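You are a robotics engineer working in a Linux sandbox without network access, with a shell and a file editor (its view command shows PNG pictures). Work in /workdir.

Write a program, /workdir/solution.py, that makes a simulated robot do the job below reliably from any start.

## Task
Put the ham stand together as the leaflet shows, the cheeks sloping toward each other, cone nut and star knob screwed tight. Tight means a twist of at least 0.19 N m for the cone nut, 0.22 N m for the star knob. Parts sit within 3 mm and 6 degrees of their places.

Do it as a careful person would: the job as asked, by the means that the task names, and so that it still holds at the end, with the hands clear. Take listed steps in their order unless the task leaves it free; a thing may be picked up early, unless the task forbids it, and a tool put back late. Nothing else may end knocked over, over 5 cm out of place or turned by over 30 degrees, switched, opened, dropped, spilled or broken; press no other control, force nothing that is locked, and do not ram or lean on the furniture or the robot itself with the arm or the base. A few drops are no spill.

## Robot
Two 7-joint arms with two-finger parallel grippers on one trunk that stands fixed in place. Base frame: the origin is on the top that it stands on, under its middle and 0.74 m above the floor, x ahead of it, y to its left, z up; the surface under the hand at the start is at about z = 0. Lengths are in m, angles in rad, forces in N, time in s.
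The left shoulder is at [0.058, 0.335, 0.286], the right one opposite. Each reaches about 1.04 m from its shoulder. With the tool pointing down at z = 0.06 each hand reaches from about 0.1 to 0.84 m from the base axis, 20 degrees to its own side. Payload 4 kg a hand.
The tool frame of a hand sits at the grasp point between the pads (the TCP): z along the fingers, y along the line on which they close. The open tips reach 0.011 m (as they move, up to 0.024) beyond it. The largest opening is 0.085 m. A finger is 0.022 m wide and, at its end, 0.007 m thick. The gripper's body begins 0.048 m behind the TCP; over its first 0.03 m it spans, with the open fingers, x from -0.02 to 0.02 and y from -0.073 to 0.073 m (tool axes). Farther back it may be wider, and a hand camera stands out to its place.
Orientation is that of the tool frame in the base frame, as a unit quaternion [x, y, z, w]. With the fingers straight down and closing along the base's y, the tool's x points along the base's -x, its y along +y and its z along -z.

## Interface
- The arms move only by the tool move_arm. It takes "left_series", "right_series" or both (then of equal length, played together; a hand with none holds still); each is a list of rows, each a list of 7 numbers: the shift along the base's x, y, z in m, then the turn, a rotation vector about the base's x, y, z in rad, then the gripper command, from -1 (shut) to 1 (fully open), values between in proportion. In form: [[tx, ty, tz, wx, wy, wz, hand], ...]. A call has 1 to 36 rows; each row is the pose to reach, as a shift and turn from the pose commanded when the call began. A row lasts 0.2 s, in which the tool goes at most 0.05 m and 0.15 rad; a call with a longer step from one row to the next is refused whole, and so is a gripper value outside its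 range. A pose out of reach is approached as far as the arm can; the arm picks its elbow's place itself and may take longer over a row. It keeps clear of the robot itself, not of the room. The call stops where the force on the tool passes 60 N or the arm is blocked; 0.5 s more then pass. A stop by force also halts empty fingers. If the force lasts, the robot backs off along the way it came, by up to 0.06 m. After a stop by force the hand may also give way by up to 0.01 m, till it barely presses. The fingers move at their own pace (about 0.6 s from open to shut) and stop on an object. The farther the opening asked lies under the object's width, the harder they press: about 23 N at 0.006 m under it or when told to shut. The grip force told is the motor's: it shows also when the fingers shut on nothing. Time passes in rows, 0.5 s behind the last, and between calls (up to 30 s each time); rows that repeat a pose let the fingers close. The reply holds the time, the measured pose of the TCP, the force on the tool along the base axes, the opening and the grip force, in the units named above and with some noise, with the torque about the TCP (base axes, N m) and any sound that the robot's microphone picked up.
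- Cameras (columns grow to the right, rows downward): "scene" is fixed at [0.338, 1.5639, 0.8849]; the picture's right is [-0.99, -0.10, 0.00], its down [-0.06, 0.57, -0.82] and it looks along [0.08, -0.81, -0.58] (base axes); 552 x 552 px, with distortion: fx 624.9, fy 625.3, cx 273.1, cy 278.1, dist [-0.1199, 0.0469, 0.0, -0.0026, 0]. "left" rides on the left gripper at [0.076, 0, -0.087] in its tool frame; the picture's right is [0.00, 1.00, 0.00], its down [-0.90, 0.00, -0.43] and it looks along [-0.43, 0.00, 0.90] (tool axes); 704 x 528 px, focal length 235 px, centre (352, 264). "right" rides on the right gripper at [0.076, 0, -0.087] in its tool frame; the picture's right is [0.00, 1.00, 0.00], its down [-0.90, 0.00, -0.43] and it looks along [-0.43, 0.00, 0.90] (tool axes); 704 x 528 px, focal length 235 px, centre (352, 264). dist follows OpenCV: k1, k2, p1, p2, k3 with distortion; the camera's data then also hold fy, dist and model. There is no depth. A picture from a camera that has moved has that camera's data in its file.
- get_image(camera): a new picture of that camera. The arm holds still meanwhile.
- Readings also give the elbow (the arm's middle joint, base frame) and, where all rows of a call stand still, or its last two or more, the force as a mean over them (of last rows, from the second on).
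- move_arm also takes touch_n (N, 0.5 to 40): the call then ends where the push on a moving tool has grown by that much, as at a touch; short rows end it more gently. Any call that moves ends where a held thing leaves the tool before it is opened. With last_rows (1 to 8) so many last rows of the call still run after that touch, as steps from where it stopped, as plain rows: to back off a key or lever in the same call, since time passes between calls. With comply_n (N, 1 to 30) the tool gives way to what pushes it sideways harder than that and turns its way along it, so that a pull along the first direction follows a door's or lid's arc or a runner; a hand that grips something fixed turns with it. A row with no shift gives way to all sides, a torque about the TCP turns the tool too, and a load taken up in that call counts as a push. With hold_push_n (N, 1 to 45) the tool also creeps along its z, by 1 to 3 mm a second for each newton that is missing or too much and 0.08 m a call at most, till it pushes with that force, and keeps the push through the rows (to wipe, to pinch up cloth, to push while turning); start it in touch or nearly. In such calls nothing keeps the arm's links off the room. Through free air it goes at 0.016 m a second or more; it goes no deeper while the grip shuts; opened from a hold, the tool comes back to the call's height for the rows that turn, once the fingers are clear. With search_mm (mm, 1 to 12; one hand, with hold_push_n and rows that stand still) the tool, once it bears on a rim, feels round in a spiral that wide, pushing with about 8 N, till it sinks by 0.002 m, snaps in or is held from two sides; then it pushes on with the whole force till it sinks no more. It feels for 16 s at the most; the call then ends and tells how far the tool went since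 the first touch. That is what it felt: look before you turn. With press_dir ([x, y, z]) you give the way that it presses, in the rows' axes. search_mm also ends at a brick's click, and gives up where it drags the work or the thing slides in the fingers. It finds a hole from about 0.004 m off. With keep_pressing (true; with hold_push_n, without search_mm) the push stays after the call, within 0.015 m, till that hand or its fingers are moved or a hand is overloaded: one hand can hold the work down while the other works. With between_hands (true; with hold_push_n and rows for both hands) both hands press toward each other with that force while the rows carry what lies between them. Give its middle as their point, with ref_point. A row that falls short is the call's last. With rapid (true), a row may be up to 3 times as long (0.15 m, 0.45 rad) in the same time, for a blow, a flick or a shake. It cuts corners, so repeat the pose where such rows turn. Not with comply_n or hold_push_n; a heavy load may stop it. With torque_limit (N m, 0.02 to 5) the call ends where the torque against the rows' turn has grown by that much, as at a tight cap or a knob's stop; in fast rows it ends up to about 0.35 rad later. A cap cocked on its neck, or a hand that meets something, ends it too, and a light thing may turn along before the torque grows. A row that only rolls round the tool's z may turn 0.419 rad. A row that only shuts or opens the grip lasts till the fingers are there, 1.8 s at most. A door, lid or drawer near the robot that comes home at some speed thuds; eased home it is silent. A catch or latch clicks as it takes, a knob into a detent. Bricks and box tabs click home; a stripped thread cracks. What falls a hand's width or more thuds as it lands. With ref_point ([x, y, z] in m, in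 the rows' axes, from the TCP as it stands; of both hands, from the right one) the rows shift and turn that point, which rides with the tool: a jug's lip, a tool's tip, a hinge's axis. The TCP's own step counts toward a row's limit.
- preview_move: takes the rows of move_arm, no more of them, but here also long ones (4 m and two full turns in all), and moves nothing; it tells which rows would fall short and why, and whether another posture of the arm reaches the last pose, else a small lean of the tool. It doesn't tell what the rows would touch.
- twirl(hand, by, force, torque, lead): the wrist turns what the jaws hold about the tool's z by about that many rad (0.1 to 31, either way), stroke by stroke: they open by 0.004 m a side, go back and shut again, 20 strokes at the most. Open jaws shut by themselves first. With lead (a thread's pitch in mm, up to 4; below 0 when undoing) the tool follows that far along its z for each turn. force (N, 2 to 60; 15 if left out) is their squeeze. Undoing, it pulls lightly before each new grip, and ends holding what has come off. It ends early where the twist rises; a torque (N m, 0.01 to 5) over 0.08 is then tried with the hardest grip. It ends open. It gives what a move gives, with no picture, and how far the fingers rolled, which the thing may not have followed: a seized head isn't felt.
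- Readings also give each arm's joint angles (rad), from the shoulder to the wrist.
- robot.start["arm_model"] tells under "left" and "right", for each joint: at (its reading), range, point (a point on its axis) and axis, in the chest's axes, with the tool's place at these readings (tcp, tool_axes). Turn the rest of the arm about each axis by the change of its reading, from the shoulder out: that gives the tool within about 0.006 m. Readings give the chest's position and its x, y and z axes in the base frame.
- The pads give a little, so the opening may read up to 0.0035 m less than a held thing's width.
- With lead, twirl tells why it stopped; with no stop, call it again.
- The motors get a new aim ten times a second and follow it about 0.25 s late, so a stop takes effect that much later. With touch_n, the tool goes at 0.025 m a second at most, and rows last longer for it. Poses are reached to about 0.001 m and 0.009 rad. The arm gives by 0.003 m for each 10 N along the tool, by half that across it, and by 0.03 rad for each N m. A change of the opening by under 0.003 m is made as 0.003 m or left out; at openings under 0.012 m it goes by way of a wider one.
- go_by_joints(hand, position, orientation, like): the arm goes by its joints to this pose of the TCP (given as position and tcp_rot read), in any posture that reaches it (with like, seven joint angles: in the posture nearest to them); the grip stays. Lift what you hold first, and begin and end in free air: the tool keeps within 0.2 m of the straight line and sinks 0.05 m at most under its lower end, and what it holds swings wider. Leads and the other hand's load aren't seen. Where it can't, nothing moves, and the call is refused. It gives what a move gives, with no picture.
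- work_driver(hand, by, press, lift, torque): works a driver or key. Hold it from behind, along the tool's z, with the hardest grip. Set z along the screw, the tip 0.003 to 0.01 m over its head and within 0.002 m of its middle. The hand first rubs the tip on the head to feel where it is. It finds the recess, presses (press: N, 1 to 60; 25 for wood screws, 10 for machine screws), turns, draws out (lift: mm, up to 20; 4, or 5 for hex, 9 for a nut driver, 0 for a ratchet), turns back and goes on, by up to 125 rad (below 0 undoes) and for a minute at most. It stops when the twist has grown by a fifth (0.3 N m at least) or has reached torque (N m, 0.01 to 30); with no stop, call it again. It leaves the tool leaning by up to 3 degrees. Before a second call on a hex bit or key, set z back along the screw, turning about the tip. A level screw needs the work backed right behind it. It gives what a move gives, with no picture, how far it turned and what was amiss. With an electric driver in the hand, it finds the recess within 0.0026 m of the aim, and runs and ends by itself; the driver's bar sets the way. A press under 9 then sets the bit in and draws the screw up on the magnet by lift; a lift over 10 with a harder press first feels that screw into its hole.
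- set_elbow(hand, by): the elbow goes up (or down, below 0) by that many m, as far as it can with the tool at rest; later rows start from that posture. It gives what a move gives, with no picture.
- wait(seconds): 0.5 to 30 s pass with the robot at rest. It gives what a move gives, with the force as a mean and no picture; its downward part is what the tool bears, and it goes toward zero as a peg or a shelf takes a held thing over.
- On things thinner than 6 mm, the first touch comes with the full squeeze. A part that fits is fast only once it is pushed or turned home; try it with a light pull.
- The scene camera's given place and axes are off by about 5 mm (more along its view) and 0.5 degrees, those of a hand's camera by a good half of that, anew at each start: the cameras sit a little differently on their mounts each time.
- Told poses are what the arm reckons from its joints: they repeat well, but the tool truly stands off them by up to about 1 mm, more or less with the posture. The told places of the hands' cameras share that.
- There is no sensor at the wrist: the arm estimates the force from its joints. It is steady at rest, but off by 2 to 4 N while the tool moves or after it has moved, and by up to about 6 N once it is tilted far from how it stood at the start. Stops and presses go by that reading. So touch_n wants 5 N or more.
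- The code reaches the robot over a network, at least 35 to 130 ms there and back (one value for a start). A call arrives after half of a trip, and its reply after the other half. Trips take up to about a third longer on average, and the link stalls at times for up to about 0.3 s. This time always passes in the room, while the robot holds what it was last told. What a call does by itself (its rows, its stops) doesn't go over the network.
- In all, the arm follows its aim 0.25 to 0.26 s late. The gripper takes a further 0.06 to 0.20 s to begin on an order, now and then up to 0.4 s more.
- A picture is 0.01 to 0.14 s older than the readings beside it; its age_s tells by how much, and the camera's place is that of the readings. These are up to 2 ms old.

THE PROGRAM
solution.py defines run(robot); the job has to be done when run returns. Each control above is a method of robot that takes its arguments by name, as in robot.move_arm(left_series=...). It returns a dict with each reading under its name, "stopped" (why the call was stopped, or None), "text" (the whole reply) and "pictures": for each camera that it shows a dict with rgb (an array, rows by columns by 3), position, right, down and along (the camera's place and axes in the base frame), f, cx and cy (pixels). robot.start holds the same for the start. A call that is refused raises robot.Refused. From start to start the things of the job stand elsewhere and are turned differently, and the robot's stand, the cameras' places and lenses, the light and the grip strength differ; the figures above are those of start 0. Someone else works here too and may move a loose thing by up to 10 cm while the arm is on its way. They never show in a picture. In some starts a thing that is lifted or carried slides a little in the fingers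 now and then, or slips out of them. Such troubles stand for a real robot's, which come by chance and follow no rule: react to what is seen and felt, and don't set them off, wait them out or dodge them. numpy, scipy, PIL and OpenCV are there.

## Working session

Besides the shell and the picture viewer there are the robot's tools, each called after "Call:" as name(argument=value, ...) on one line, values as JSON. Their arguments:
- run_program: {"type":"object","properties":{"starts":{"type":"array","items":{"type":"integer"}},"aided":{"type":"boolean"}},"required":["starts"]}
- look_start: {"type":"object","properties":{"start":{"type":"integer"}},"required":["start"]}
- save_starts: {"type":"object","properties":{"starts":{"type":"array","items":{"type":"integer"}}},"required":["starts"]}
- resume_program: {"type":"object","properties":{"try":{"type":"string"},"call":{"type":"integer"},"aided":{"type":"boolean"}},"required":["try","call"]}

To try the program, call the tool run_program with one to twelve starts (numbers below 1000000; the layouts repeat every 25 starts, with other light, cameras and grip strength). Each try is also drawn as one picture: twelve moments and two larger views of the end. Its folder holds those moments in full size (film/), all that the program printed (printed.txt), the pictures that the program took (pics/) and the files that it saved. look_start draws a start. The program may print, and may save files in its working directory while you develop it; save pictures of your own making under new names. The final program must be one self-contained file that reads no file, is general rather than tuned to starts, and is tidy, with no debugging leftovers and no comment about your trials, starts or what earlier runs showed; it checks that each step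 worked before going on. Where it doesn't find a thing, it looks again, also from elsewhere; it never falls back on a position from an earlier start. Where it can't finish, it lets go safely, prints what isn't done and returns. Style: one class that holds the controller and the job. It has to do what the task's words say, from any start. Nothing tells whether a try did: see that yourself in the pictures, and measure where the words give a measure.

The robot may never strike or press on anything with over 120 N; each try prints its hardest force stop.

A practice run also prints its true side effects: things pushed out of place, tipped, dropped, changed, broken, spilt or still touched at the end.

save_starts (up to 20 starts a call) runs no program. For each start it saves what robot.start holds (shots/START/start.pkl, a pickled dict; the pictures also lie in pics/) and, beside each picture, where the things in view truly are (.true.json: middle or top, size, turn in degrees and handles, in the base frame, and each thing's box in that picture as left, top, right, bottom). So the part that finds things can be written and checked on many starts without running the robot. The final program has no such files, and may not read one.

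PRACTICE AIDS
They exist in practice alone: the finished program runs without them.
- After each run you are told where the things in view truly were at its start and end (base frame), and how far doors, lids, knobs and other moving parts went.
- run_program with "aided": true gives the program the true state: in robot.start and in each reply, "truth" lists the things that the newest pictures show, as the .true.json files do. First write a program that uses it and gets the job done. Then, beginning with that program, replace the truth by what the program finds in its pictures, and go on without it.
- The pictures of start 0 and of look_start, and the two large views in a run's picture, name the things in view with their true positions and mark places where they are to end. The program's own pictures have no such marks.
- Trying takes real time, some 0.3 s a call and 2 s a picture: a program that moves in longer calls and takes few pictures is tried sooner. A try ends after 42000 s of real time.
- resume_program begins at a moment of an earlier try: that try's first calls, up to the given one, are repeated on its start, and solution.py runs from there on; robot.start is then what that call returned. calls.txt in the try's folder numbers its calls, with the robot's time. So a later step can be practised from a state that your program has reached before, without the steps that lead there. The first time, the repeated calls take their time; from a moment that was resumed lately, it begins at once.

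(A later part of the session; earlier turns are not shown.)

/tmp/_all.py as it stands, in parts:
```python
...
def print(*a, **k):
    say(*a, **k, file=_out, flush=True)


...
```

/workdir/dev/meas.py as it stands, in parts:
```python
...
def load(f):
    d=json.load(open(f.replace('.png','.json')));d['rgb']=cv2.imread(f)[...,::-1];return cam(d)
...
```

Call:
run_program(starts=[200,201,202,203,204,205,206,207,208,209,210,211])

```text
start 200: the program ran to its end; ended at 2397 s after 1078 calls; force stops 0; side effects: none; picture: runs/029_start200/film.png
truly, at the start (base frame, m): ham stand board middle [0.445, 0.381, 0.02], turned -134.0 degrees; stand post middle [0.259, 0.25, 0.1], turned -168.0 degrees; stand arm middle [0.288, 0.487, 0.009], turned 53.0 degrees; hoof rest middle [0.218, 0.082, 0.049], turned -142.0 degrees; side cheek middle [0.774, 0.659, 0.039], turned 82.0 degrees; side cheek middle [0.662, 0.736, 0.039], turned 99.0 degrees; steel dish middle [0.497, 0.684, 0.008], turned 43.0 degrees; cone nut middle [0.744, 0.413, 0.014], turned -173.0 degrees; star knob middle [0.102, 0.049, 0.014], turned 161.0 degrees; cheek holder middle [0.651, 0.58, 0.013], turned -135.0 degrees; parts block middle [0.261, 0.116, 0.013], turned -142.0 degrees; leaflet middle [0.579, 0.158, 0.133], turned -130.0 degrees
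truly, at the end (base frame, m): ham stand board middle [0.445, 0.38, 0.02], turned -134.0 degrees; stand post middle [0.35, 0.284, 0.106], turned -134.0 degrees; stand arm middle [0.375, 0.308, 0.187], turned -135.0 degrees; hoof rest middle [0.399, 0.333, 0.219], turned 45.0 degrees; side cheek middle [0.48, 0.353, 0.047], turned -134.0 degrees; side cheek middle [0.417, 0.415, 0.047], turned 46.0 degrees; steel dish middle [0.518, 0.455, 0.036], turned 21.0 degrees; cone nut middle [0.518, 0.455, 0.051], turned 144.0 degrees; star knob middle [0.35, 0.284, 0.21], turned -144.0 degrees
steel dish: the steel dish slipped out of the fingers; trying again
steel dish: there is no way to put the steel dish there; trying again
steel dish: there is no way to put the steel dish there; trying again
steel dish: there is no way to put the steel dish there; trying again
steel dish: there is no way to put the steel dish there; trying again
steel dish: there is no way to put the steel dish there; trying again
steel dish: there is no way to put the steel dish there; trying again
cone nut: there is no way to put the cone nut there; trying again
The ham stand is put together.

start 201: the program ran to its end; ended at 1631 s after 681 calls; force stops 0; side effects: none; picture: runs/029_start201/film.png
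truly, at the start (base frame, m): ham stand board middle [0.467, -0.291, 0.02], turned -120.0 degrees; stand post middle [0.167, 0.024, 0.1], turned 59.0 degrees; stand arm middle [0.256, 0.018, 0.009], turned -124.0 degrees; hoof rest middle [0.203, -0.137, 0.049], turned 128.0 degrees; side cheek middle [0.665, -0.436, 0.039], turned 72.0 degrees; side cheek middle [0.73, -0.343, 0.039], turned 126.0 degrees; steel dish middle [0.741, -0.51, 0.008], turned -159.0 degrees; cone nut middle [0.488, -0.552, 0.014], turned 103.0 degrees; star knob middle [0.136, -0.229, 0.014], turned -33.0 degrees; leaflet middle [0.275, -0.58, 0.133], turned 129.0 degrees; cheek holder middle [0.686, -0.615, 0.013], turned 135.0 degrees; parts block middle [0.237, -0.18, 0.013], turned 128.0 degrees
truly, at the end (base frame, m): ham stand board middle [0.468, -0.292, 0.02], turned -120.0 degrees; stand post middle [0.401, -0.409, 0.106], turned 151.0 degrees; stand arm middle [0.419, -0.379, 0.187], turned -121.0 degrees; hoof rest middle [0.436, -0.349, 0.219], turned 62.0 degrees; side cheek middle [0.508, -0.309, 0.047], turned -120.0 degrees; side cheek middle [0.432, -0.266, 0.047], turned 60.0 degrees; steel dish middle [0.519, -0.201, 0.036], turned -103.0 degrees; cone nut middle [0.52, -0.201, 0.051], turned -85.0 degrees; star knob middle [0.401, -0.409, 0.21], turned -78.0 degrees; leaflet middle [0.282, -0.575, 0.133], turned 130.0 degrees
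steel dish: there is no way to put the steel dish there; trying again
hoof rest: the hoof rest slipped out of the fingers; trying again
The ham stand is put together.

start 202: the program ran to its end; ended at 1582 s after 672 calls; force stops 0; side effects: none; picture: runs/029_start202/film.png
truly, at the start (base frame, m): ham stand board middle [0.502, -0.166, 0.02], turned 135.0 degrees; stand post middle [0.205, 0.057, 0.1], turned -97.0 degrees; stand arm middle [0.276, -0.033, 0.009], turned 77.0 degrees; hoof rest middle [0.146, -0.098, 0.049], turned 146.0 degrees; side cheek middle [0.843, -0.503, 0.039], turned 132.0 degrees; side cheek middle [0.426, -0.329, 0.039], turned -81.0 degrees; steel dish middle [0.658, -0.406, 0.008], turned 62.0 degrees; cone nut middle [0.782, -0.544, 0.014], turned 78.0 degrees; star knob middle [0.109, 0.1, 0.014], turned -112.0 degrees; leaflet middle [0.301, -0.53, 0.133], turned 133.0 degrees; cheek holder middle [0.615, -0.545, 0.013], turned 135.0 degrees
truly, at the end (base frame, m): ham stand board middle [0.502, -0.166, 0.02], turned 135.0 degrees; stand post middle [0.406, -0.07, 0.106], turned -135.0 degrees; stand arm middle [0.431, -0.095, 0.187], turned 134.0 degrees; hoof rest middle [0.455, -0.12, 0.219], turned 135.0 degrees; side cheek middle [0.474, -0.2, 0.047], turned 135.0 degrees; side cheek middle [0.537, -0.138, 0.047], turned -45.0 degrees; steel dish middle [0.577, -0.24, 0.036], turned 62.0 degrees; cone nut middle [0.576, -0.24, 0.051], turned 178.0 degrees; star knob middle [0.407, -0.07, 0.21], turned -177.0 degrees; leaflet middle [0.301, -0.53, 0.133], turned 133.0 degrees
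cone nut: the grip missed the cone nut; trying again
The ham stand is put together.

start 203: the program ran to its end; ended at 2488 s after 1176 calls; force stops 0; side effects: none; picture: runs/029_start203/film.png
truly, at the start (base frame, m): ham stand board middle [0.541, -0.192, 0.02], turned 136.0 degrees; stand post middle [0.404, -0.27, 0.1], turned 144.0 degrees; stand arm middle [0.409, 0.084, 0.009], turned -171.0 degrees; hoof rest middle [0.236, -0.006, 0.049], turned 124.0 degrees; side cheek middle [0.857, -0.311, 0.039], turned 169.0 degrees; side cheek middle [0.457, -0.299, 0.039], turned -127.0 degrees; steel dish middle [0.743, -0.341, 0.008], turned 52.0 degrees; cone nut middle [0.83, -0.458, 0.014], turned 104.0 degrees; star knob middle [0.54, -0.006, 0.014], turned -116.0 degrees; leaflet middle [0.331, -0.497, 0.133], turned 134.0 degrees; parts block middle [0.267, -0.052, 0.013], turned 124.0 degrees
truly, at the end (base frame, m): ham stand board middle [0.542, -0.192, 0.02], turned 136.0 degrees; stand post middle [0.445, -0.097, 0.106], turned 136.0 degrees; stand arm middle [0.469, -0.122, 0.187], turned 134.0 degrees; hoof rest middle [0.494, -0.147, 0.219], turned 133.0 degrees; side cheek middle [0.515, -0.227, 0.047], turned 136.0 degrees; side cheek middle [0.576, -0.164, 0.047], turned -45.0 degrees; steel dish middle [0.617, -0.265, 0.036], turned -143.0 degrees; cone nut middle [0.617, -0.265, 0.051], turned -129.0 degrees; star knob middle [0.445, -0.097, 0.21], turned -121.0 degrees; leaflet middle [0.331, -0.497, 0.133], turned 134.0 degrees
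steel dish: the steel dish slipped out of the fingers; trying again
steel dish: the steel dish slipped out of the fingers; trying again
steel dish: the steel dish slipped out of the fingers; trying again
steel dish: the steel dish slipped out of the fingers; trying again
steel dish: the steel dish slipped out of the fingers; trying again
steel dish: the steel dish slipped out of the fingers; trying again
steel dish: the steel dish slipped out of the fingers; trying again
steel dish: the steel dish slipped out of the fingers; trying again
steel dish: the steel dish slipped out of the fingers; trying again
steel dish: the steel dish slipped out of the fingers; trying again
steel dish: the steel dish slipped out of the fingers; trying again
steel dish: the steel dish slipped out of the fingers; trying again
steel dish: the steel dish slipped out of the fingers; trying again
steel dish: the steel dish slipped out of the fingers; trying again
The ham stand is put together.

start 204: the program ran to its end; ended at 1564 s after 629 calls; force stops 0; side effects: none; picture: runs/029_start204/film.png
truly, at the start (base frame, m): ham stand board middle [0.543, -0.251, 0.02], turned 143.0 degrees; stand post middle [0.319, 0.148, 0.1], turned 98.0 degrees; stand arm middle [0.263, -0.002, 0.009], turned 106.0 degrees; hoof rest middle [0.136, -0.088, 0.049], turned 147.0 degrees; side cheek middle [0.504, -0.477, 0.039], turned 56.0 degrees; side cheek middle [0.749, -0.48, 0.039], turned -171.0 degrees; steel dish middle [0.845, -0.377, 0.008], turned -105.0 degrees; cone nut middle [0.684, -0.436, 0.014], turned 178.0 degrees; star knob middle [0.114, 0.017, 0.014], turned -59.0 degrees; leaflet middle [0.31, -0.539, 0.133], turned 139.0 degrees; cheek holder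 middle [0.686, -0.545, 0.013], turned 135.0 degrees
truly, at the end (base frame, m): ham stand board middle [0.542, -0.251, 0.02], turned 143.0 degrees; stand post middle [0.434, -0.169, 0.106], turned 143.0 degrees; stand arm middle [0.462, -0.191, 0.187], turned 142.0 degrees; hoof rest middle [0.489, -0.213, 0.219], turned 142.0 degrees; side cheek middle [0.573, -0.218, 0.047], turned -37.0 degrees; side cheek middle [0.52, -0.289, 0.047], turned 143.0 degrees; steel dish middle [0.626, -0.314, 0.036], turned -117.0 degrees; cone nut middle [0.626, -0.314, 0.051], turned 107.0 degrees; star knob middle [0.434, -0.169, 0.21], turned -113.0 degrees; leaflet middle [0.31, -0.539, 0.133], turned 139.0 degrees
steel dish: the steel dish slipped out of the fingers; trying again
The ham stand is put together.

start 205: the program ran to its end; ended at 1451 s after 611 calls; force stops 0; side effects: none; picture: runs/029_start205/film.png
truly, at the start (base frame, m): ham stand board middle [0.635, -0.245, 0.02], turned 141.0 degrees; stand post middle [0.464, 0.033, 0.1], turned -43.0 degrees; stand arm middle [0.461, -0.373, 0.009], turned 83.0 degrees; hoof rest middle [0.193, -0.113, 0.049], turned 124.0 degrees; side cheek middle [0.573, -0.43, 0.039], turned -130.0 degrees; side cheek middle [0.672, -0.642, 0.039], turned 130.0 degrees; steel dish middle [0.892, -0.433, 0.008], turned -133.0 degrees; cone nut middle [0.637, -0.545, 0.014], turned 62.0 degrees; star knob middle [0.391, -0.29, 0.014], turned 38.0 degrees; leaflet middle [0.344, -0.508, 0.133], turned 135.0 degrees; cheek holder middle [0.756, -0.545, 0.013], turned 135.0 degrees; parts block middle [0.224, -0.158, 0.013], turned 124.0 degrees
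truly, at the end (base frame, m): ham stand board middle [0.636, -0.245, 0.02], turned 141.0 degrees; stand post middle [0.53, -0.161, 0.106], turned -39.0 degrees; stand arm middle [0.557, -0.183, 0.187], turned 139.0 degrees; hoof rest middle [0.584, -0.206, 0.219], turned 139.0 degrees; side cheek middle [0.667, -0.214, 0.047], turned -38.0 degrees; side cheek middle [0.612, -0.282, 0.047], turned 141.0 degrees; steel dish middle [0.717, -0.311, 0.036], turned -135.0 degrees; cone nut middle [0.718, -0.311, 0.051], turned -115.0 degrees; star knob middle [0.53, -0.161, 0.21], turned -7.0 degrees; leaflet middle [0.344, -0.508, 0.133], turned 135.0 degrees
The ham stand is put together.

start 206: the program ran to its end; ended at 1793 s after 772 calls; force stops 0; side effects: none; picture: runs/029_start206/film.png
truly, at the start (base frame, m): ham stand board middle [0.545, -0.282, 0.02], turned 134.0 degrees; stand post middle [0.313, -0.275, 0.1], turned -54.0 degrees; stand arm middle [0.251, 0.021, 0.009], turned -116.0 degrees; hoof rest middle [0.146, -0.083, 0.049], turned 128.0 degrees; side cheek middle [0.768, -0.394, 0.039], turned 13.0 degrees; side cheek middle [0.833, -0.34, 0.039], turned 105.0 degrees; steel dish middle [0.427, -0.381, 0.008], turned 62.0 degrees; cone nut middle [0.567, -0.579, 0.014], turned -29.0 degrees; star knob middle [0.391, -0.066, 0.014], turned -19.0 degrees; leaflet middle [0.316, -0.538, 0.133], turned 139.0 degrees; cheek holder middle [0.686, -0.545, 0.013], turned 135.0 degrees
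truly, at the end (base frame, m): ham stand board middle [0.544, -0.281, 0.02], turned 134.0 degrees; stand post middle [0.45, -0.184, 0.106], turned -46.0 degrees; stand arm middle [0.474, -0.21, 0.187], turned 133.0 degrees; hoof rest middle [0.497, -0.235, 0.219], turned -48.0 degrees; side cheek middle [0.579, -0.254, 0.047], turned -46.0 degrees; side cheek middle [0.516, -0.316, 0.047], turned 134.0 degrees; steel dish middle [0.617, -0.357, 0.036], turned 42.0 degrees; cone nut middle [0.617, -0.357, 0.051], turned -133.0 degrees; star knob middle [0.45, -0.184, 0.21], turned -9.0 degrees; leaflet middle [0.316, -0.538, 0.133], turned 139.0 degrees
star knob: the star knob slipped out of the fingers; trying again
hoof rest: the hoof rest slipped out of the fingers; trying again
The ham stand is put together.

start 207: the program ran to its end; ended at 2090 s after 949 calls; force stops 0; side effects: none; picture: runs/029_start207/film.png
truly, at the start (base frame, m): ham stand board middle [0.551, -0.23, 0.02], turned -134.0 degrees; stand post middle [0.197, -0.019, 0.1], turned -40.0 degrees; stand arm middle [0.417, 0.021, 0.009], turned -117.0 degrees; hoof rest middle [0.216, -0.109, 0.049], turned 137.0 degrees; side cheek middle [0.858, -0.447, 0.039], turned -84.0 degrees; side cheek middle [0.68, -0.375, 0.039], turned 134.0 degrees; steel dish middle [0.775, -0.33, 0.008], turned -67.0 degrees; cone nut middle [0.968, -0.461, 0.014], turned -52.0 degrees; star knob middle [0.535, -0.052, 0.014], turned -112.0 degrees; leaflet middle [0.408, -0.535, 0.133], turned 137.0 degrees; cheek holder middle [0.756, -0.545, 0.013], turned 135.0 degrees; parts block middle [0.256, -0.146, 0.013], turned 137.0 degrees
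truly, at the end (base frame, m): ham stand board middle [0.55, -0.23, 0.02], turned -134.0 degrees; stand post middle [0.456, -0.328, 0.106], turned -133.0 degrees; stand arm middle [0.481, -0.303, 0.187], turned -135.0 degrees; hoof rest middle [0.506, -0.278, 0.219], turned 46.0 degrees; side cheek middle [0.521, -0.195, 0.047], turned 46.0 degrees; side cheek middle [0.585, -0.256, 0.047], turned -133.0 degrees; steel dish middle [0.622, -0.154, 0.036], turned -60.0 degrees; cone nut middle [0.622, -0.153, 0.051], turned 108.0 degrees; star knob middle [0.457, -0.328, 0.21], turned -37.0 degrees
arm: the grip missed the arm; trying again
arm: the arm slipped out of the fingers; trying again
arm: the arm slipped out of the fingers; trying again
star knob: the star knob slipped out of the fingers; trying again
The ham stand is put together.

start 208: the program ran to its end; ended at 2109 s after 870 calls; force stops 0; side effects: none; picture: runs/029_start208/film.png
truly, at the start (base frame, m): ham stand board middle [0.516, -0.282, 0.02], turned 37.0 degrees; stand post middle [0.416, -0.027, 0.1], turned 152.0 degrees; stand arm middle [0.514, -0.024, 0.009], turned 126.0 degrees; hoof rest middle [0.229, -0.179, 0.049], turned 149.0 degrees; side cheek middle [0.861, -0.526, 0.039], turned 56.0 degrees; side cheek middle [0.642, -0.532, 0.039], turned 80.0 degrees; steel dish middle [0.763, -0.437, 0.008], turned 158.0 degrees; cone nut middle [0.613, -0.432, 0.014], turned -26.0 degrees; star knob middle [0.33, -0.04, 0.014], turned -145.0 degrees; leaflet middle [0.348, -0.552, 0.133], turned 138.0 degrees
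truly, at the end (base frame, m): ham stand board middle [0.516, -0.283, 0.02], turned 38.0 degrees; stand post middle [0.624, -0.201, 0.106], turned 128.0 degrees; stand arm middle [0.595, -0.221, 0.187], turned 36.0 degrees; hoof rest middle [0.567, -0.241, 0.219], turned 36.0 degrees; side cheek middle [0.539, -0.321, 0.047], turned -143.0 degrees; side cheek middle [0.486, -0.251, 0.047], turned 38.0 degrees; steel dish middle [0.433, -0.347, 0.036], turned 120.0 degrees; cone nut middle [0.433, -0.347, 0.051], turned -76.0 degrees; star knob middle [0.624, -0.201, 0.21], turned 144.0 degrees; leaflet middle [0.348, -0.552, 0.133], turned 138.0 degrees
first cheek: the first cheek slipped out of the fingers; trying again
second cheek: the second cheek slipped out of the fingers; trying again
The ham stand is put together.

start 209: the program ran to its end; ended at 1785 s after 746 calls; force stops 0; side effects: none; picture: runs/029_start209/film.png
truly, at the start (base frame, m): ham stand board middle [0.585, -0.256, 0.02], turned -30.0 degrees; stand post middle [0.37, -0.131, 0.1], turned -135.0 degrees; stand arm middle [0.318, -0.286, 0.009], turned 5.0 degrees; hoof rest middle [0.14, -0.032, 0.049], turned 152.0 degrees; side cheek middle [0.852, -0.549, 0.039], turned 133.0 degrees; side cheek middle [0.552, -0.7, 0.039], turned 102.0 degrees; steel dish middle [0.438, -0.389, 0.008], turned -102.0 degrees; cone nut middle [0.491, -0.484, 0.014], turned 127.0 degrees; star knob middle [0.432, -0.066, 0.014], turned 58.0 degrees; leaflet middle [0.266, -0.565, 0.133], turned 139.0 degrees; cheek holder middle [0.65, -0.58, 0.013], turned 135.0 degrees
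truly, at the end (base frame, m): ham stand board middle [0.585, -0.256, 0.02], turned -30.0 degrees; stand post middle [0.701, -0.324, 0.106], turned 150.0 degrees; stand arm middle [0.671, -0.306, 0.187], turned -31.0 degrees; hoof rest middle [0.641, -0.288, 0.219], turned 150.0 degrees; side cheek middle [0.602, -0.215, 0.047], turned -30.0 degrees; side cheek middle [0.558, -0.291, 0.047], turned 150.0 degrees; steel dish middle [0.494, -0.203, 0.036], turned -46.0 degrees; cone nut middle [0.494, -0.203, 0.051], turned 31.0 degrees; star knob middle [0.701, -0.324, 0.21], turned -52.0 degrees; leaflet middle [0.266, -0.565, 0.133], turned 139.0 degrees
cone nut: there is no way to put the cone nut there; trying again
The ham stand is put together.

start 210: the program ran to its end; ended at 1733 s after 623 calls; force stops 0; side effects: none; picture: runs/029_start210/film.png
truly, at the start (base frame, m): ham stand board middle [0.542, -0.317, 0.02], turned -57.0 degrees; stand post middle [0.151, -0.268, 0.1], turned 84.0 degrees; stand arm middle [0.277, 0.034, 0.009], turned 123.0 degrees; hoof rest middle [0.184, -0.097, 0.049], turned 136.0 degrees; side cheek middle [0.49, -0.493, 0.039], turned 120.0 degrees; side cheek middle [0.523, -0.724, 0.039], turned -26.0 degrees; steel dish middle [0.781, -0.507, 0.008], turned 49.0 degrees; cone nut middle [0.904, -0.496, 0.014], turned 77.0 degrees; star knob middle [0.446, -0.066, 0.014], turned -6.0 degrees; leaflet middle [0.276, -0.534, 0.133], turned 135.0 degrees; parts block middle [0.223, -0.135, 0.013], turned 136.0 degrees
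truly, at the end (base frame, m): ham stand board middle [0.542, -0.317, 0.02], turned -57.0 degrees; stand post middle [0.615, -0.431, 0.106], turned -147.0 degrees; stand arm middle [0.596, -0.401, 0.187], turned -59.0 degrees; hoof rest middle [0.578, -0.372, 0.219], turned -59.0 degrees; side cheek middle [0.502, -0.337, 0.047], turned 123.0 degrees; side cheek middle [0.576, -0.289, 0.047], turned -57.0 degrees; steel dish middle [0.485, -0.229, 0.036], turned 14.0 degrees; cone nut middle [0.485, -0.229, 0.051], turned -37.0 degrees; star knob middle [0.615, -0.431, 0.21], turned -71.0 degrees; leaflet middle [0.276, -0.534, 0.133], turned 135.0 degrees
The ham stand is put together.

start 211: the program ran to its end; ended at 1468 s after 610 calls; force stops 0; side effects: none; picture: runs/029_start211/film.png
truly, at the start (base frame, m): ham stand board middle [0.745, -0.282, 0.02], turned 135.0 degrees; stand post middle [0.3, -0.219, 0.1], turned 104.0 degrees; stand arm middle [0.546, -0.064, 0.009], turned 178.0 degrees; hoof rest middle [0.306, -0.026, 0.049], turned 116.0 degrees; side cheek middle [0.585, -0.527, 0.039], turned -125.0 degrees; side cheek middle [0.881, -0.52, 0.039], turned 146.0 degrees; steel dish middle [0.811, -0.61, 0.008], turned -136.0 degrees; cone nut middle [0.635, -0.432, 0.014], turned 121.0 degrees; star knob middle [0.22, 0.044, 0.014], turned 35.0 degrees; leaflet middle [0.348, -0.522, 0.133], turned 135.0 degrees; parts block middle [0.33, -0.075, 0.013], turned 116.0 degrees; cheek holder middle [0.721, -0.509, 0.013], turned 135.0 degrees
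truly, at the end (base frame, m): ham stand board middle [0.745, -0.283, 0.02], turned 134.0 degrees; stand post middle [0.65, -0.186, 0.106], turned 134.0 degrees; stand arm middle [0.674, -0.212, 0.187], turned 133.0 degrees; hoof rest middle [0.698, -0.237, 0.219], turned 133.0 degrees; side cheek middle [0.78, -0.255, 0.047], turned -46.0 degrees; side cheek middle [0.717, -0.317, 0.047], turned 134.0 degrees; steel dish middle [0.818, -0.358, 0.036], turned -127.0 degrees; cone nut middle [0.818, -0.358, 0.051], turned -156.0 degrees; star knob middle [0.651, -0.186, 0.21], turned -67.0 degrees; leaflet middle [0.348, -0.522, 0.133], turned 135.0 degrees
steel dish: the steel dish slipped out of the fingers; trying again
The ham stand is put together.
```

```bash
cd /workdir; [ -d dev/src_029 ] || cp -r dev/src dev/src_029; cp solution.py dev/solution_029.py; ls runs/029_start203; ls runs/029_start203/pics | wc -l; head -5 runs/029_start203/calls.txt | cut -c1-300; cat runs/029_start203/printed.txt | tail -5
```

```text
calls.txt
film
film.png
pics
printed.txt
solution.py
390
1 1.4 s move_arm
2 4.2 s move_arm
3 5.6 s move_arm
4 7.2 s move_arm
5 13.0 s move_arm
steel dish: the steel dish slipped out of the fingers; trying again
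steel dish: the steel dish slipped out of the fingers; trying again
steel dish: the steel dish slipped out of the fingers; trying again
steel dish: the steel dish slipped out of the fingers; trying again
The ham stand is put together.
```

View /workdir/runs/029_start203/film.png

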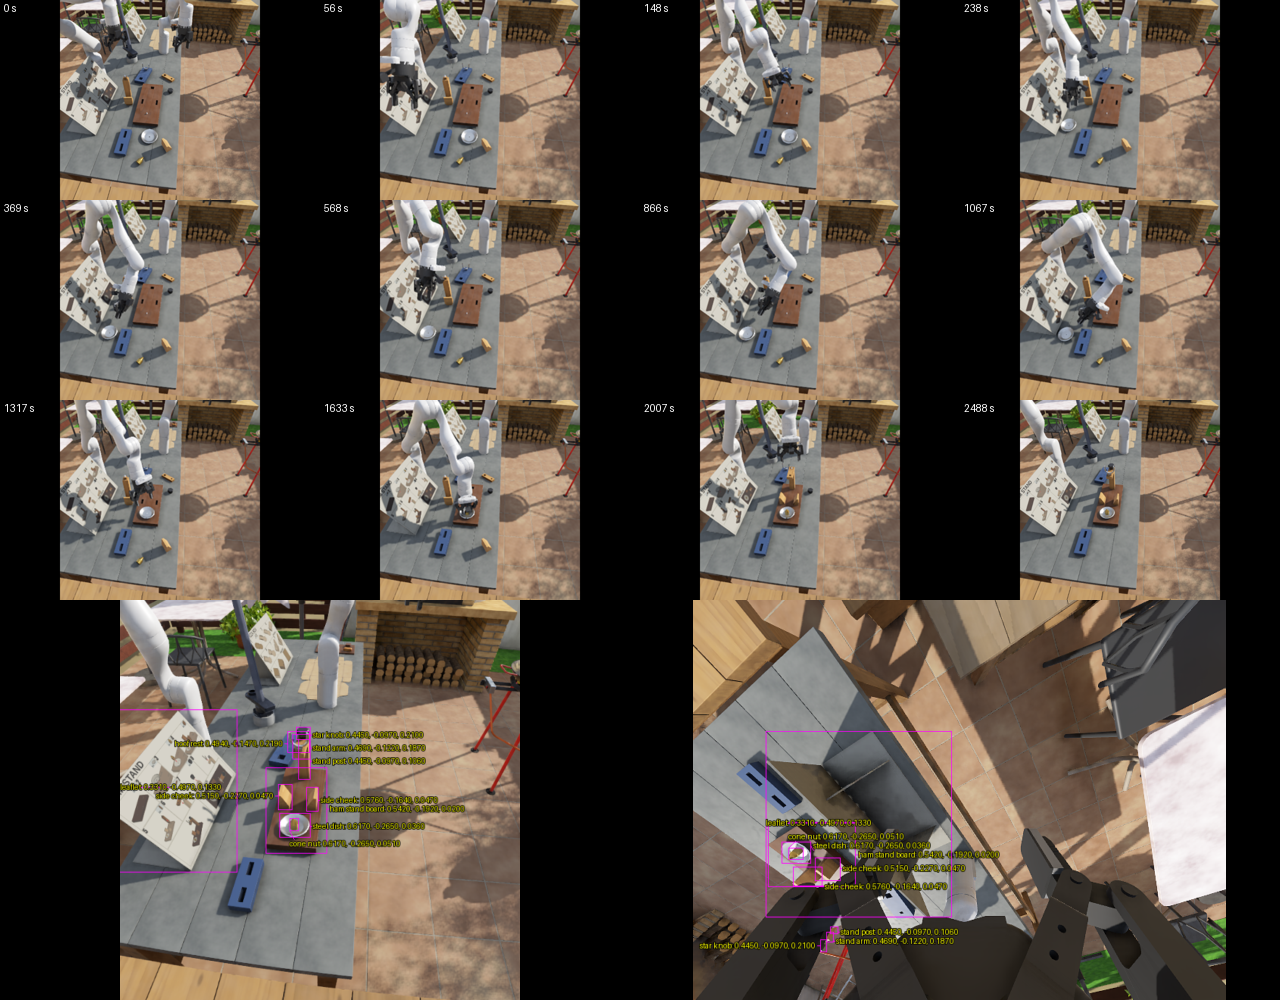

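```bash
cd /workdir; sed -n '60,175p' runs/029_start203/calls.txt | awk '{printf "%s:%s:%s ", $1,$2,substr($4,1,3)}'; echo; ls runs/029_start203/pics | head -80 | tr '\n' ' '; cat dev/aid.py; cat dev/mont.py
```

```text
60:141.2:mov 61:142.8:set 62:143.8:mov 63:143.8:get 64:148.0:mov 65:150.4:mov 66:152.8:mov 67:153.8:mov 68:153.9:get 69:157.0:mov 70:160.0:mov 71:161.0:mov 72:161.1:get 73:164.3:mov 74:168.2:mov 75:171.5:mov 76:174.9:mov 77:175.9:mov 78:176.0:get 79:177.6:mov 80:179.0:mov 81:182.1:mov 82:183.3:mov 83:185.6:mov 84:185.7:get 85:191.2:mov 86:194.3:mov 87:197.3:mov 88:200.3:mov 89:201.3:mov 90:201.6:get 91:206.5:mov 92:207.7:mov 93:210.7:mov 94:212.2:mov 95:215.9:mov 96:219.5:mov 97:222.9:mov 98:225.7:set 99:226.7:mov 100:226.8:get 101:228.5:set 102:231.1:mov 103:233.5:mov 104:234.4:mov 105:234.5:get 106:237.6:mov 107:239.6:mov 108:240.9:set 109:241.9:mov 110:242.0:get 111:243.6:mov 112:245.0:mov 113:248.1:mov 114:249.4:mov 115:251.8:mov 116:253.4:mov 117:256.4:mov 118:257.9:mov 119:261.5:mov 120:262.5:mov 121:262.6:get 122:263.8:mov 123:266.1:mov 124:267.8:mov 125:267.9:get 126:271.6:mov 127:272.8:set 128:276.4:mov 129:277.9:set 130:278.8:mov 131:278.9:get 132:280.9:mov 133:282.4:set 134:285.8:mov 135:289.0:mov 136:292.2:mov 137:295.5:set 138:296.5:mov 139:296.5:get 140:298.1:set 141:301.4:mov 142:304.4:mov 143:306.1:set 144:307.0:mov 145:307.1:get 146:309.7:mov 147:312.4:mov 148:315.0:mov 149:316.1:mov 150:316.2:get 151:319.3:mov 152:322.3:mov 153:325.1:mov 154:326.1:mov 155:326.2:get 156:330.8:mov 157:334.0:mov 158:337.2:mov 159:340.2:mov 160:341.2:mov 161:341.2:get 162:343.7:mov 163:346.1:mov 164:347.1:mov 165:347.2:get 166:349.6:mov 167:353.1:mov 168:356.4:mov 169:359.6:mov 170:360.7:set 171:363.9:mov 172:365.3:set 173:366.3:mov 174:366.4:get 175:367.8:mov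 
000_left.json 000_left.png 000_right.json 000_right.png 000_scene.json 000_scene.png 015_right.json 015_right.png 022_right.json 022_right.png 025_right.json 025_right.png 030_right.json 030_right.png 039_right.json 039_right.png 045_right.json 045_right.png 049_right.json 049_right.png 055_right.json 055_right.png 061_right.json 061_right.png 065_right.json 065_right.png 071_right.json 071_right.png 078_right.json 078_right.png 084_right.json 084_right.png 089_right.json 089_right.png 096_right.json 096_right.png 1000_right.json 1000_right.png 1004_right.json 1004_right.png 1010_right.json 1010_right.png 1013_right.json 1013_right.png 1015_right.json 1015_right.png 1021_right.json 1021_right.png 1028_right.json 1028_right.png 1033_right.json 1033_right.png 1037_right.json 1037_right.png 103_right.json 103_right.png 1041_right.json 1041_right.png 1046_right.json 1046_right.png 1055_right.json 1055_right.png 1061_right.json 1061_right.png 1066_right.json 1066_right.png 1068_right.json 1068_right.png 1071_right.json 1071_right.png 1077_right.json 1077_right.png 1083_right.json 1083_right.png 1087_right.json 1087_right.png 1092_right.json 1092_right.png 1098_right.json 1098_right.png 

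# ================================================================ development only
import pickle, time, traceback
np.set_printoptions(precision=4, suppress=True, linewidth=200)
TRUE_KINDS = {"ham stand board": "board", "stand post": "post", "stand arm": "arm", "hoof rest": "hoof", "side cheek": "cheek",
              "steel dish": "dish", "cone nut": "nut", "star knob": "knob", "cheek holder": "holder", "parts block": "block", "leaflet": "leaflet"}


def true_place(t):
    k = TRUE_KINDS[t["name"]]
    K = KINDS[k]
    yaw = np.radians(t["yaw"] + (180 if k == "cheek" else 0))
    if k == "nut" and t["tilt"] > 45:
        return pose((*t["centre"][:2], 0), (0, 0, yaw)) @ K.rests[1]
    if k == "leaflet":
        return pose((*t["centre"][:2], 0), (0, 0, yaw))
    p = pose(t["centre"], (0, 0, yaw)) @ pose(-K.middle)
    if abs(p[2, 3]) < .0015: p[2, 3] = 0
    return p


def brief(T):
    return f"{T[:3,3].round(4)} z{T[:3,2].round(3)} yaw {np.degrees(heading(T[:3,0])):.2f}"


def overlay(pairs, view, size=420, pad=14, whole=False):
    P = []
    for model, place in pairs:
        e = visible_edges(model, place, view, 2.0)
        P.append(project(view, carry(inverse(eye_of(view)) @ place, e.points))[0])
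    px = P[0]
    if not len(px) or whole: px = np.array([[0, 0], view.rgb.shape[1::-1]])
    c = (px.min(0) + px.max(0)) / 2; s = size / ((px.max(0) - px.min(0)).max() + 2 * pad)
    M = np.array([[s, 0, size / 2 - s * c[0]], [0, s, size / 2 - s * c[1]]])
    im = cv2.warpAffine(np.ascontiguousarray(view.rgb[..., ::-1]), M, (size, size), flags=cv2.INTER_CUBIC)
    for px, col in zip(P, [(0, 255, 0), (255, 0, 255), (0, 255, 255)] * 9):
        for p in px * s + M[:, 2]: cv2.circle(im, (int(p[0] * 16), int(p[1] * 16)), 12, col, -1, cv2.LINE_AA, 4)
    return im


SHOTS, LAST_FIT, _fit = [], [], fit


def fit(*a, **k):
    LAST_FIT.append(_fit(*a, **k)); del LAST_FIT[:-20]; return LAST_FIT[-1]


_out = open("log.txt", "w") if __name__ == "<run_path>" else None
say = print


def print(*a, **k):
    say(*a, **k, file=_out, flush=True)


def mm(v):
    return "[" + " ".join(f"{1000 * x:.1f}" for x in v) + "]"


class Dev(HamStand):
    loud = False

    def __init__(self, robot):
        super().__init__(robot)
        self.calls, self.pics, self.truth, self.troubles = 0, [], {}, []
        self.note_truth()

    def note_truth(self):
        for t in self.state.get("truth") or []:
            k = TRUE_KINDS.get(t["name"])
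            if k == "cheek":
                old = [n for n in self.truth if n.startswith("cheek")]
                d = [np.linalg.norm(np.subtract(self.truth[n]["centre"], t["centre"])) for n in old]
                k = old[int(np.argmin(d))] if old and (min(d) < .02 or len(old) == 2) else "cheek" + str(len(old))
            if k: self.truth[k] = t

    def from_truth(self):
        names = dict(zip(["dish", "nut", "cheek0", "cheek1", "post", "arm", "knob", "hoof"], [s.name for s in STEPS]))
        for n, t in self.truth.items():
            self.things[names.get(n, n)] = Record(name=names.get(n, n), kind=KINDS[TRUE_KINDS[t["name"]]], place=true_place(t))

    def terr(self, kind, place):
        corners = carry(place, np.vstack(kind.model.solids)); mid = carry(place, kind.middle[None])[0]
        T = [t for n, t in self.truth.items() if n.startswith(kind.name)]
        if not T: return f"at {mm(mid)} z{place[:3,2].round(2)}"
        t = min(T, key=lambda t: length(mid - t["centre"]))
        e = mid - t["centre"]
        tilt = np.degrees(np.arccos(np.clip(place[2, 2], -1, 1)))
        yaw = (np.degrees(heading(place[:3, 0])) - t["yaw"] + 45) % 90 - 45
        return f"err {mm(e)} tilt {tilt:.0f}/{t['tilt']} dyaw {0 if kind.round else yaw:.0f}" + (" <<<BAD" if length(e) > .008 and kind.name != "leaflet" else "")

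    def shot(self, thing, place, view, text):
        im = overlay([(thing.kind.model, place)], view, 300, 25); cv2.putText(im, f"{len(SHOTS)} {thing.kind.name} {text}", (3, 14), 0, .5, (0, 255, 255), 1)
        SHOTS.append(cv2.imencode(".jpg", im)[1]); return f"#{len(SHOTS) - 1}"

    def seek(self, thing, views, centre, radius, tumbled=False):
        t = time.time(); place, merit = super().seek(thing, views, centre, radius, tumbled)
        print(f"    seek {thing.name} v{len(views)} r{radius:.2f}{' tumbled' * tumbled} merit {merit:.2f}", self.terr(thing.kind, place), self.shot(thing, place, views[-1], f"{merit:.2f}"), f"{time.time()-t:.1f}s")
        return place, merit

    def regain(self, thing, views, spread, freedom, pivot, earlier=()):
        t = time.time(); place, merit = super().regain(thing, views, spread, freedom, pivot, earlier)
        d = inverse(pivot)[:3, :3] @ (carry(place, thing.kind.middle[None]) - carry(thing.place, thing.kind.middle[None]))[0]
        print(f"    {'inhand' if freedom is GRIPPED else 'regain'} {thing.name} merit {merit:.2f} moved {mm(d)} {np.degrees(length(turn_between(place, thing.place))):.1f}deg",
              self.terr(thing.kind, place), self.shot(thing, place, views[-1], f"{merit:.2f}"), f"{time.time()-t:.1f}s")
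        return place, merit

    def track(self, thing, views):
        old = thing.place; LAST_FIT.clear(); ok = super().track(thing, views); place, support = next((f for f in LAST_FIT if f[0] is thing.place), max(LAST_FIT, key=lambda f: f[1]))
        print(f"    track {thing.name} {support:.2f}/{len(LAST_FIT)} moved {mm((place - old)[:3, 3])} {np.degrees(turn_between(old, place)).round(1)}", self.terr(thing.kind, place), self.shot(thing, place, views[-1], f"{support:.2f}"))
        return ok

    def calibrate(self, views):
        super().calibrate(views); m = views[0].mount
        print("    calibrate", len(views), mm(m[:3, 3]), np.degrees(turn_between(np.eye(4), m)).round(2), self.terr(KINDS["board"], self.things["board"].place))

    def plan(self, thing, step):
        t = time.time(); p = super().plan(thing, step)
        tool = thing.place @ p.twin @ p.grip.tool
        print(f"   plan {step.name} {p.hand} cost {p.cost:.2f} direct {p.direct} grip {mm(p.grip.tool[:3,3])} z{p.grip.tool[:3,2].round(2)} w{p.grip.width} lean {np.degrees(np.arccos(-tool[2,2].clip(-1,1))):.0f} {time.time()-t:.1f}s")
        return p

    def inspect(self, thing, step):
        r = super().inspect(thing, step); shift, turn, _ = misfit(thing.kind, thing.place, self.seat(step))
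        print(f"   inspect {step.name} {r[0]} {r[1]} {mm(shift)} {np.degrees(turn):.1f}deg"); return r

    def lower(self, hand, depth):
        r = super().lower(hand, depth); load = self.loads[hand]
        if getattr(self, "aim", None) is not None: print(f"    lower {r} {mm((load.thing.place - self.aim)[:3, 3])} F{self.force(hand)}")
        return r

    def feel_in(self, hand, step, seat):
        self.aim = seat
        try: super().feel_in(hand, step, seat)
        finally: self.aim = None

    def recover(self, step):
        self.troubles.append(f"{step.kind.name}:{self.calls}"); print("!! TROUBLE", self.calls, traceback.format_exc().strip().split("\n")[-1]); super().recover(step)

    def advance(self, step):
        if step.name != getattr(self, "last_step", None): print("=====", step.name, "call", self.calls, "t", self.state["clock"])
        self.last_step = step.name; self.save(f"s{self.calls}"); super().advance(step)

    def locate(self, thing):
        print("   locate", thing.name, self.calls); return super().locate(thing)

    def lean(self):
        r = super().lean(); print("   lean", mm([r])); return r

    def straighten(self):
        print("   straighten", self.calls); return super().straighten()

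    def set_down(self, hand, step):
        print("   set_down", self.calls); return super().set_down(hand, step)

    def review(self, *a):
        print("   review", self.calls); super().review(*a)

    def order(self, control, **a):
        self.calls += 1
        r = super().order(control, **a)
        self.note_truth()
        hand = a.get("hand") or ("left" if "left_series" in a else "right")
        if control == "get_image":
            self.pics.append(dict({k: v for k, v in self.state["pictures"][a["camera"]].items() if k != "rgb"}, camera=a["camera"], truth=self.state.get("truth"), call=self.calls,
                                  state={k: v for k, v in self.state.items() if k.startswith(("left_", "right_"))}, things={n: t.place.copy() for n, t in self.things.items()},
                                  mount=self.mounts[a["camera"]].copy()))
        elif (r and "as much as was asked" not in r) or self.loud or ("reach" in self.state["text"] and control != "set_elbow") or control not in ("move_arm", "set_elbow"):
            extra = " | ".join(l for l in self.state["text"].split("\n") if not l.startswith(("left_", "right_", "chest", "clock", "left joints", "right joints")))
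            print(f"  [{self.calls}] {control}", {k: v for k, v in a.items() if "series" not in k}, mm(self.state[hand + "_position"]), "F", self.state[hand + "_wrist_force"],
                  "T", self.state[hand + "_wrist_torque"], "w", self.opening(hand), self.state[hand + "_grasp_force"], extra)
        elif "sound" in self.state["text"]:
            print(f"  [{self.calls}] SOUND", [l for l in self.state["text"].split("\n") if "sound" in l])
        return r

    def travel(self, hand, goal):
        ok = super().travel(hand, goal)
        if not ok: print(f"  [{self.calls}] travel FAILED", hand, brief(goal), self.state[hand + "_joint angles"], f"slack {posture(self.shoulders[hand], goal).slack:.2f}")
        return ok

    def save(self, name="state"):
        things = {n: (t.kind.name, t.place) for n, t in self.things.items()}
        pickle.dump(dict(things=things, built=list(self.built), mounts=self.mounts, jaws=self.jaws, working=self.working, calibrated=self.calibrated, threads=self.threads, calls=self.calls), open(f"{name}.pkl", "wb"))

    def restore(self, path):
        d = pickle.load(open(path, "rb"))
        self.things = {n: Record(name=n, kind=KINDS[k], place=p) for n, (k, p) in d.pop("things").items()}
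        self.built = {n: self.things[n] for n in d.pop("built")}; self.unseen = []
        vars(self).update(d)

    def dump(self):
        pickle.dump(self.pics, open("pics.pkl", "wb")); pickle.dump(SHOTS, open("fits.pkl", "wb"))
        say("built", len(self.built), "calls", self.calls, "troubles", *self.troubles)


def run(robot):
    j = Dev(robot)
    try: j.work()
    except Exception: print(traceback.format_exc()); say(traceback.format_exc()[-400:])
    finally: j.dump()
import sys,cv2,numpy as np
def mont(ims,cols,w=None):
    if w: ims=[cv2.resize(i,(w,int(i.shape[0]*w/i.shape[1])),interpolation=cv2.INTER_AREA) for i in ims]
    h=max(i.shape[0] for i in ims);W=max(i.shape[1] for i in ims)
    rows=(len(ims)+cols-1)//cols
    o=np.zeros((rows*h,cols*W,3),np.uint8)
    for k,i in enumerate(ims):
        o[k//cols*h:k//cols*h+i.shape[0],k%cols*W:k%cols*W+i.shape[1]]=i
    return o
if __name__=='__main__':
    out=sys.argv[1];cols=int(sys.argv[2]);w=int(sys.argv[3])
    ims=[]
    for f in sys.argv[4:]:
        i=cv2.imread(f); 
        if w: i=cv2.resize(i,(w,int(i.shape[0]*w/i.shape[1])),interpolation=cv2.INTER_AREA if w<i.shape[1] else cv2.INTER_CUBIC)
        cv2.putText(i,f[-28:],(3,14),0,0.45,(0,255,255),1); ims.append(i)
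    cv2.imwrite(out,mont(ims,cols))
```

```bash
cd /workdir/dev; cat > endcheck.py <<'E'
"""endcheck.py < table: start  board(x y yaw) post arm hoof cheek cheek dish nut knob (x y z yaw each): errors in the board's frame"""
import sys,numpy as np
NOM=dict(post=(135,0,106),arm=(100,0,187),hoof=(65,0,219),c1=(-5,44,47),c2=(-5,44,47),dish=(-105,0,36),nut=(-105,0,51),knob=(135,0,210))
for line in sys.stdin:
    v=list(map(float,line.split()))
    if not v: continue
    s,b,p=int(v[0]),v[1:4],np.reshape(v[4:],(8,4))
    # refine the board's heading from the dish/nut and the post/knob, as the told turn is rounded to a degree
    a=np.radians(b[2]);R=np.array([[np.cos(a),np.sin(a)],[-np.sin(a),np.cos(a)]]);out=[];worst=0;wa=0
    for (n,at),q in zip(NOM.items(),p):
        l=R@(q[:2]-b[:2]);at=np.array(at,float);want=0
        if n[0]=='c':
            at[1]*=np.sign(l[1]);want=180*(l[1]>0)
        e=np.append(l,q[2])-at
        per={'post':90,'arm':360,'hoof':180,'c1':360,'c2':360}.get(n)
        ang=((q[3]-b[2]-want+per/2)%per-per/2) if per else 0
        out.append(f"{n} {np.linalg.norm(e):.1f}"+(f"/{ang:+.0f}" if per else ''));worst=max(worst,np.linalg.norm(e));wa=max(wa,abs(ang))
    print(s,*out,f"| worst {worst:.1f} mm {wa:.0f} deg")
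E
cat > end029.txt <<'E'
200 445 380 -134  350 284 106 -134  375 308 187 -135  399 333 219 45  480 353 47 -134  417 415 47 46  518 455 36 21  518 455 51 144  350 284 210 -144
201 468 -292 -120  401 -409 106 151  419 -379 187 -121  436 -349 219 62  508 -309 47 -120  432 -266 47 60  519 -201 36 0  520 -201 51 0  401 -409 210 0
202 502 -166 135  406 -70 106 -135  431 -95 187 134  455 -120 219 135  474 -200 47 135  537 -138 47 -45  577 -240 36 0  576 -240 51 0  407 -70 210 0
203 542 -192 136  445 -97 106 136  469 -122 187 134  494 -147 219 133  515 -227 47 136  576 -164 47 -45  617 -265 36 0  617 -265 51 0  445 -97 210 0
204 542 -251 143  434 -169 106 143  462 -191 187 142  489 -213 219 142  573 -218 47 -37  520 -289 47 143  626 -314 36 0  626 -314 51 0  434 -169 210 0
205 636 -245 141  530 -161 106 -39  557 -183 187 139  584 -206 219 139  667 -214 47 -38  612 -282 47 141  717 -311 36 0  718 -311 51 0  530 -161 210 0
206 544 -281 134  450 -184 106 -46  474 -210 187 133  497 -235 219 -48  579 -254 47 -46  516 -316 47 134  617 -357 36 0  617 -357 51 0  450 -184 210 0
207 550 -230 -134  456 -328 106 -133  481 -303 187 -135  506 -278 219 46  521 -195 47 46  585 -256 47 -133  622 -154 36 0  622 -153 51 0  457 -328 210 0
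208 516 -283 38  624 -201 106 128  595 -221 187 36  567 -241 219 36  539 -321 47 -143  486 -251 47 38  433 -347 36 0  433 -347 51 0  624 -201 210 0
209 585 -256 -30  701 -324 106 150  671 -306 187 -31  641 -288 219 150  602 -215 47 -30  558 -291 47 150  494 -203 36 0  494 -203 51 0  701 -324 210 0
210 542 -317 -57  615 -431 106 -147  596 -401 187 -59  578 -372 219 -59  502 -337 47 123  576 -289 47 -57  485 -229 36 0  485 -229 51 0  615 -431 210 0
211 745 -283 134  650 -186 106 134  674 -212 187 133  698 -237 219 133  780 -255 47 -46  717 -317 47 134  818 -358 36 0  818 -358 51 0  651 -186 210 0
E
python3 endcheck.py < end029.txt
```

```text
200 post 1.7/+0 arm 0.5/-1 hoof 0.9/-1 c1 0.1/-180 c2 0.9/-180 dish 0.5 nut 0.5 knob 1.7 | worst 1.7 mm 180 deg
201 post 0.5/+1 arm 1.1/-1 hoof 0.9/+2 c1 0.9/-180 c2 0.5/-180 dish 1.5 nut 0.5 knob 0.5 | worst 1.5 mm 180 deg
202 post 0.8/+0 arm 0.4/-1 hoof 1.0/+0 c1 0.8/-180 c2 0.6/-180 dish 0.8 nut 0.3 knob 0.7 | worst 1.0 mm 180 deg
203 post 1.2/+0 arm 1.2/-2 hoof 1.3/-3 c1 0.1/-180 c2 0.2/+179 dish 0.5 nut 0.5 knob 1.2 | worst 1.3 mm 180 deg
204 post 0.8/+0 arm 0.2/-1 hoof 1.6/-1 c1 1.0/-180 c2 0.5/-180 dish 0.2 nut 0.2 knob 0.8 | worst 1.6 mm 180 deg
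205 post 1.4/+0 arm 1.6/-2 hoof 2.4/-2 c1 0.6/-179 c2 0.4/-180 dish 0.6 nut 0.4 knob 1.4 | worst 2.4 mm 180 deg
206 post 0.2/+0 arm 1.1/-1 hoof 2.0/-2 c1 0.1/-180 c2 0.9/-180 dish 0.5 nut 0.5 knob 0.2 | worst 2.0 mm 180 deg
207 post 0.9/+1 arm 1.2/-1 hoof 1.7/+0 c1 1.2/-180 c2 1.0/-179 dish 1.0 nut 1.7 knob 1.2 | worst 1.7 mm 180 deg
208 post 2.0/+0 arm 0.5/-2 hoof 2.0/-2 c1 0.3/+179 c2 1.1/-180 dish 0.7 nut 0.7 knob 2.0 | worst 2.0 mm 180 deg
209 post 1.0/+0 arm 0.6/-1 hoof 0.6/+0 c1 0.8/-180 c2 0.9/-180 dish 0.5 nut 0.5 knob 1.0 | worst 1.0 mm 180 deg
210 post 0.9/+0 arm 0.5/-2 hoof 0.8/-2 c1 0.4/-180 c2 0.2/-180 dish 0.2 nut 0.2 knob 0.9 | worst 0.9 mm 180 deg
211 post 1.2/+0 arm 1.8/-1 hoof 2.0/-1 c1 1.0/-180 c2 0.2/-180 dish 0.5 nut 0.5 knob 0.2 | worst 2.0 mm 180 deg
```

```bash
cd /workdir; ls runs/029_start203/pics/*.png | sed 's/.*\///' | sort -n | sed -n '16,60p' | tr '\n' ' '; python3 - <<'E'
import json,glob,numpy as np
fs=sorted(glob.glob('/workdir/runs/029_start203/pics/*_right.json'),key=lambda f:int(f.split('/')[-1].split('_')[0]))
for f in fs[13:50]:
    d=json.load(open(f));print(f.split('/')[-1][:4],np.round(d['position'],3),np.round(d['along'],2))
E
```

```text
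084_right.png 089_right.png 096_right.png 103_right.png 111_right.png 123_right.png 128_right.png 134_right.png 146_right.png 151_right.png 157_right.png 167_right.png 173_right.png 179_right.png 184_right.png 191_right.png 195_right.png 205_right.png 221_right.png 225_right.png 230_right.png 237_right.png 243_right.png 251_right.png 263_right.png 267_right.png 272_right.png 279_right.png 284_right.png 291_right.png 304_right.png 308_right.png 314_right.png 321_right.png 325_right.png 333_right.png 345_right.png 350_right.png 355_right.png 360_right.png 364_right.png 369_right.png 380_right.png 384_right.png 391_right.png 084_ [ 0.743 -0.196  0.208] [ 0.   -0.59 -0.81]
089_ [ 0.557 -0.261  0.15 ] [ 0.75 -0.33 -0.57]
096_ [ 0.714 -0.478  0.18 ] [-0.05  0.57 -0.82]
103_ [ 0.737 -0.458  0.151] [-0.04  0.57 -0.82]
111_ [ 0.489 -0.353  0.117] [ 0.24 -0.75 -0.62]
123_ [ 0.482 -0.479  0.247] [ 0.2  -0.04 -0.98]
128_ [ 0.53  -0.344  0.206] [ 0.   -0.59 -0.81]
134_ [ 0.563 -0.313  0.158] [-0.27 -0.65 -0.71]
146_ [ 0.601 -0.192  0.411] [-0.15  0.   -0.99]
151_ [ 0.587 -0.191  0.337] [-0.14 -0.01 -0.99]
157_ [ 0.402 -0.106  0.297] [ 0.44 -0.27 -0.86]
167_ [ 0.481 -0.472  0.257] [ 0.2  -0.04 -0.98]
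173_ [ 0.486 -0.331  0.205] [ 0.18 -0.61 -0.77]
179_ [ 0.589 -0.382  0.291] [-0.03 -0.4  -0.92]
184_ [ 0.357 -0.464  0.218] [ 0.72 -0.13 -0.68]
191_ [ 0.566 -0.444  0.311] [ 0.04 -0.2  -0.98]
195_ [ 0.453 -0.561  0.286] [ 0.41  0.18 -0.9 ]
205_ [ 0.464 -0.376  0.158] [ 0.57 -0.42 -0.71]
221_ [ 0.541 -0.251  0.412] [ 0.    0.14 -0.99]
225_ [ 0.541 -0.237  0.338] [ 0.    0.14 -0.99]
230_ [ 0.542 -0.053  0.31 ] [-0.   -0.43 -0.9 ]
237_ [ 0.577 -0.355  0.213] [ 0.   -0.59 -0.81]
243_ [ 0.432 -0.501  0.214] [ 0.59 -0.   -0.81]
251_ [ 0.609 -0.333  0.159] [-0.26 -0.65 -0.71]
263_ [ 0.601 -0.193  0.413] [-0.14  0.   -0.99]
267_ [ 0.588 -0.192  0.339] [-0.14  0.   -0.99]
272_ [ 0.404 -0.105  0.298] [ 0.43 -0.27 -0.86]
279_ [ 0.579 -0.355  0.214] [ 0.01 -0.59 -0.81]
284_ [ 0.519 -0.489  0.318] [ 0.2  -0.04 -0.98]
291_ [ 0.53  -0.341  0.159] [ 0.32 -0.63 -0.71]
304_ [ 0.471 -0.186  0.409] [ 0.17 -0.01 -0.98]
308_ [ 0.473 -0.163  0.332] [ 0.21 -0.09 -0.97]
314_ [ 0.611 -0.311  0.31 ] [-0.22  0.37 -0.9 ]
321_ [ 0.577 -0.358  0.214] [-0.   -0.59 -0.81]
325_ [ 0.514 -0.492  0.317] [ 0.2  -0.04 -0.98]
333_ [ 0.495 -0.358  0.16 ] [ 0.45 -0.53 -0.71]
345_ [ 0.471 -0.188  0.41 ] [ 0.17 -0.01 -0.99]
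```

```bash
cd /workdir/runs/029_start203/pics; rm -f /workdir/v/a.png; python3 /workdir/dev/mont.py /workdir/v/a.png 3 520 096_right.png 103_right.png 111_right.png 123_right.png 134_right.png 167_right.png 205_right.png 251_right.png 291_right.png
```

```text
(no output)
```

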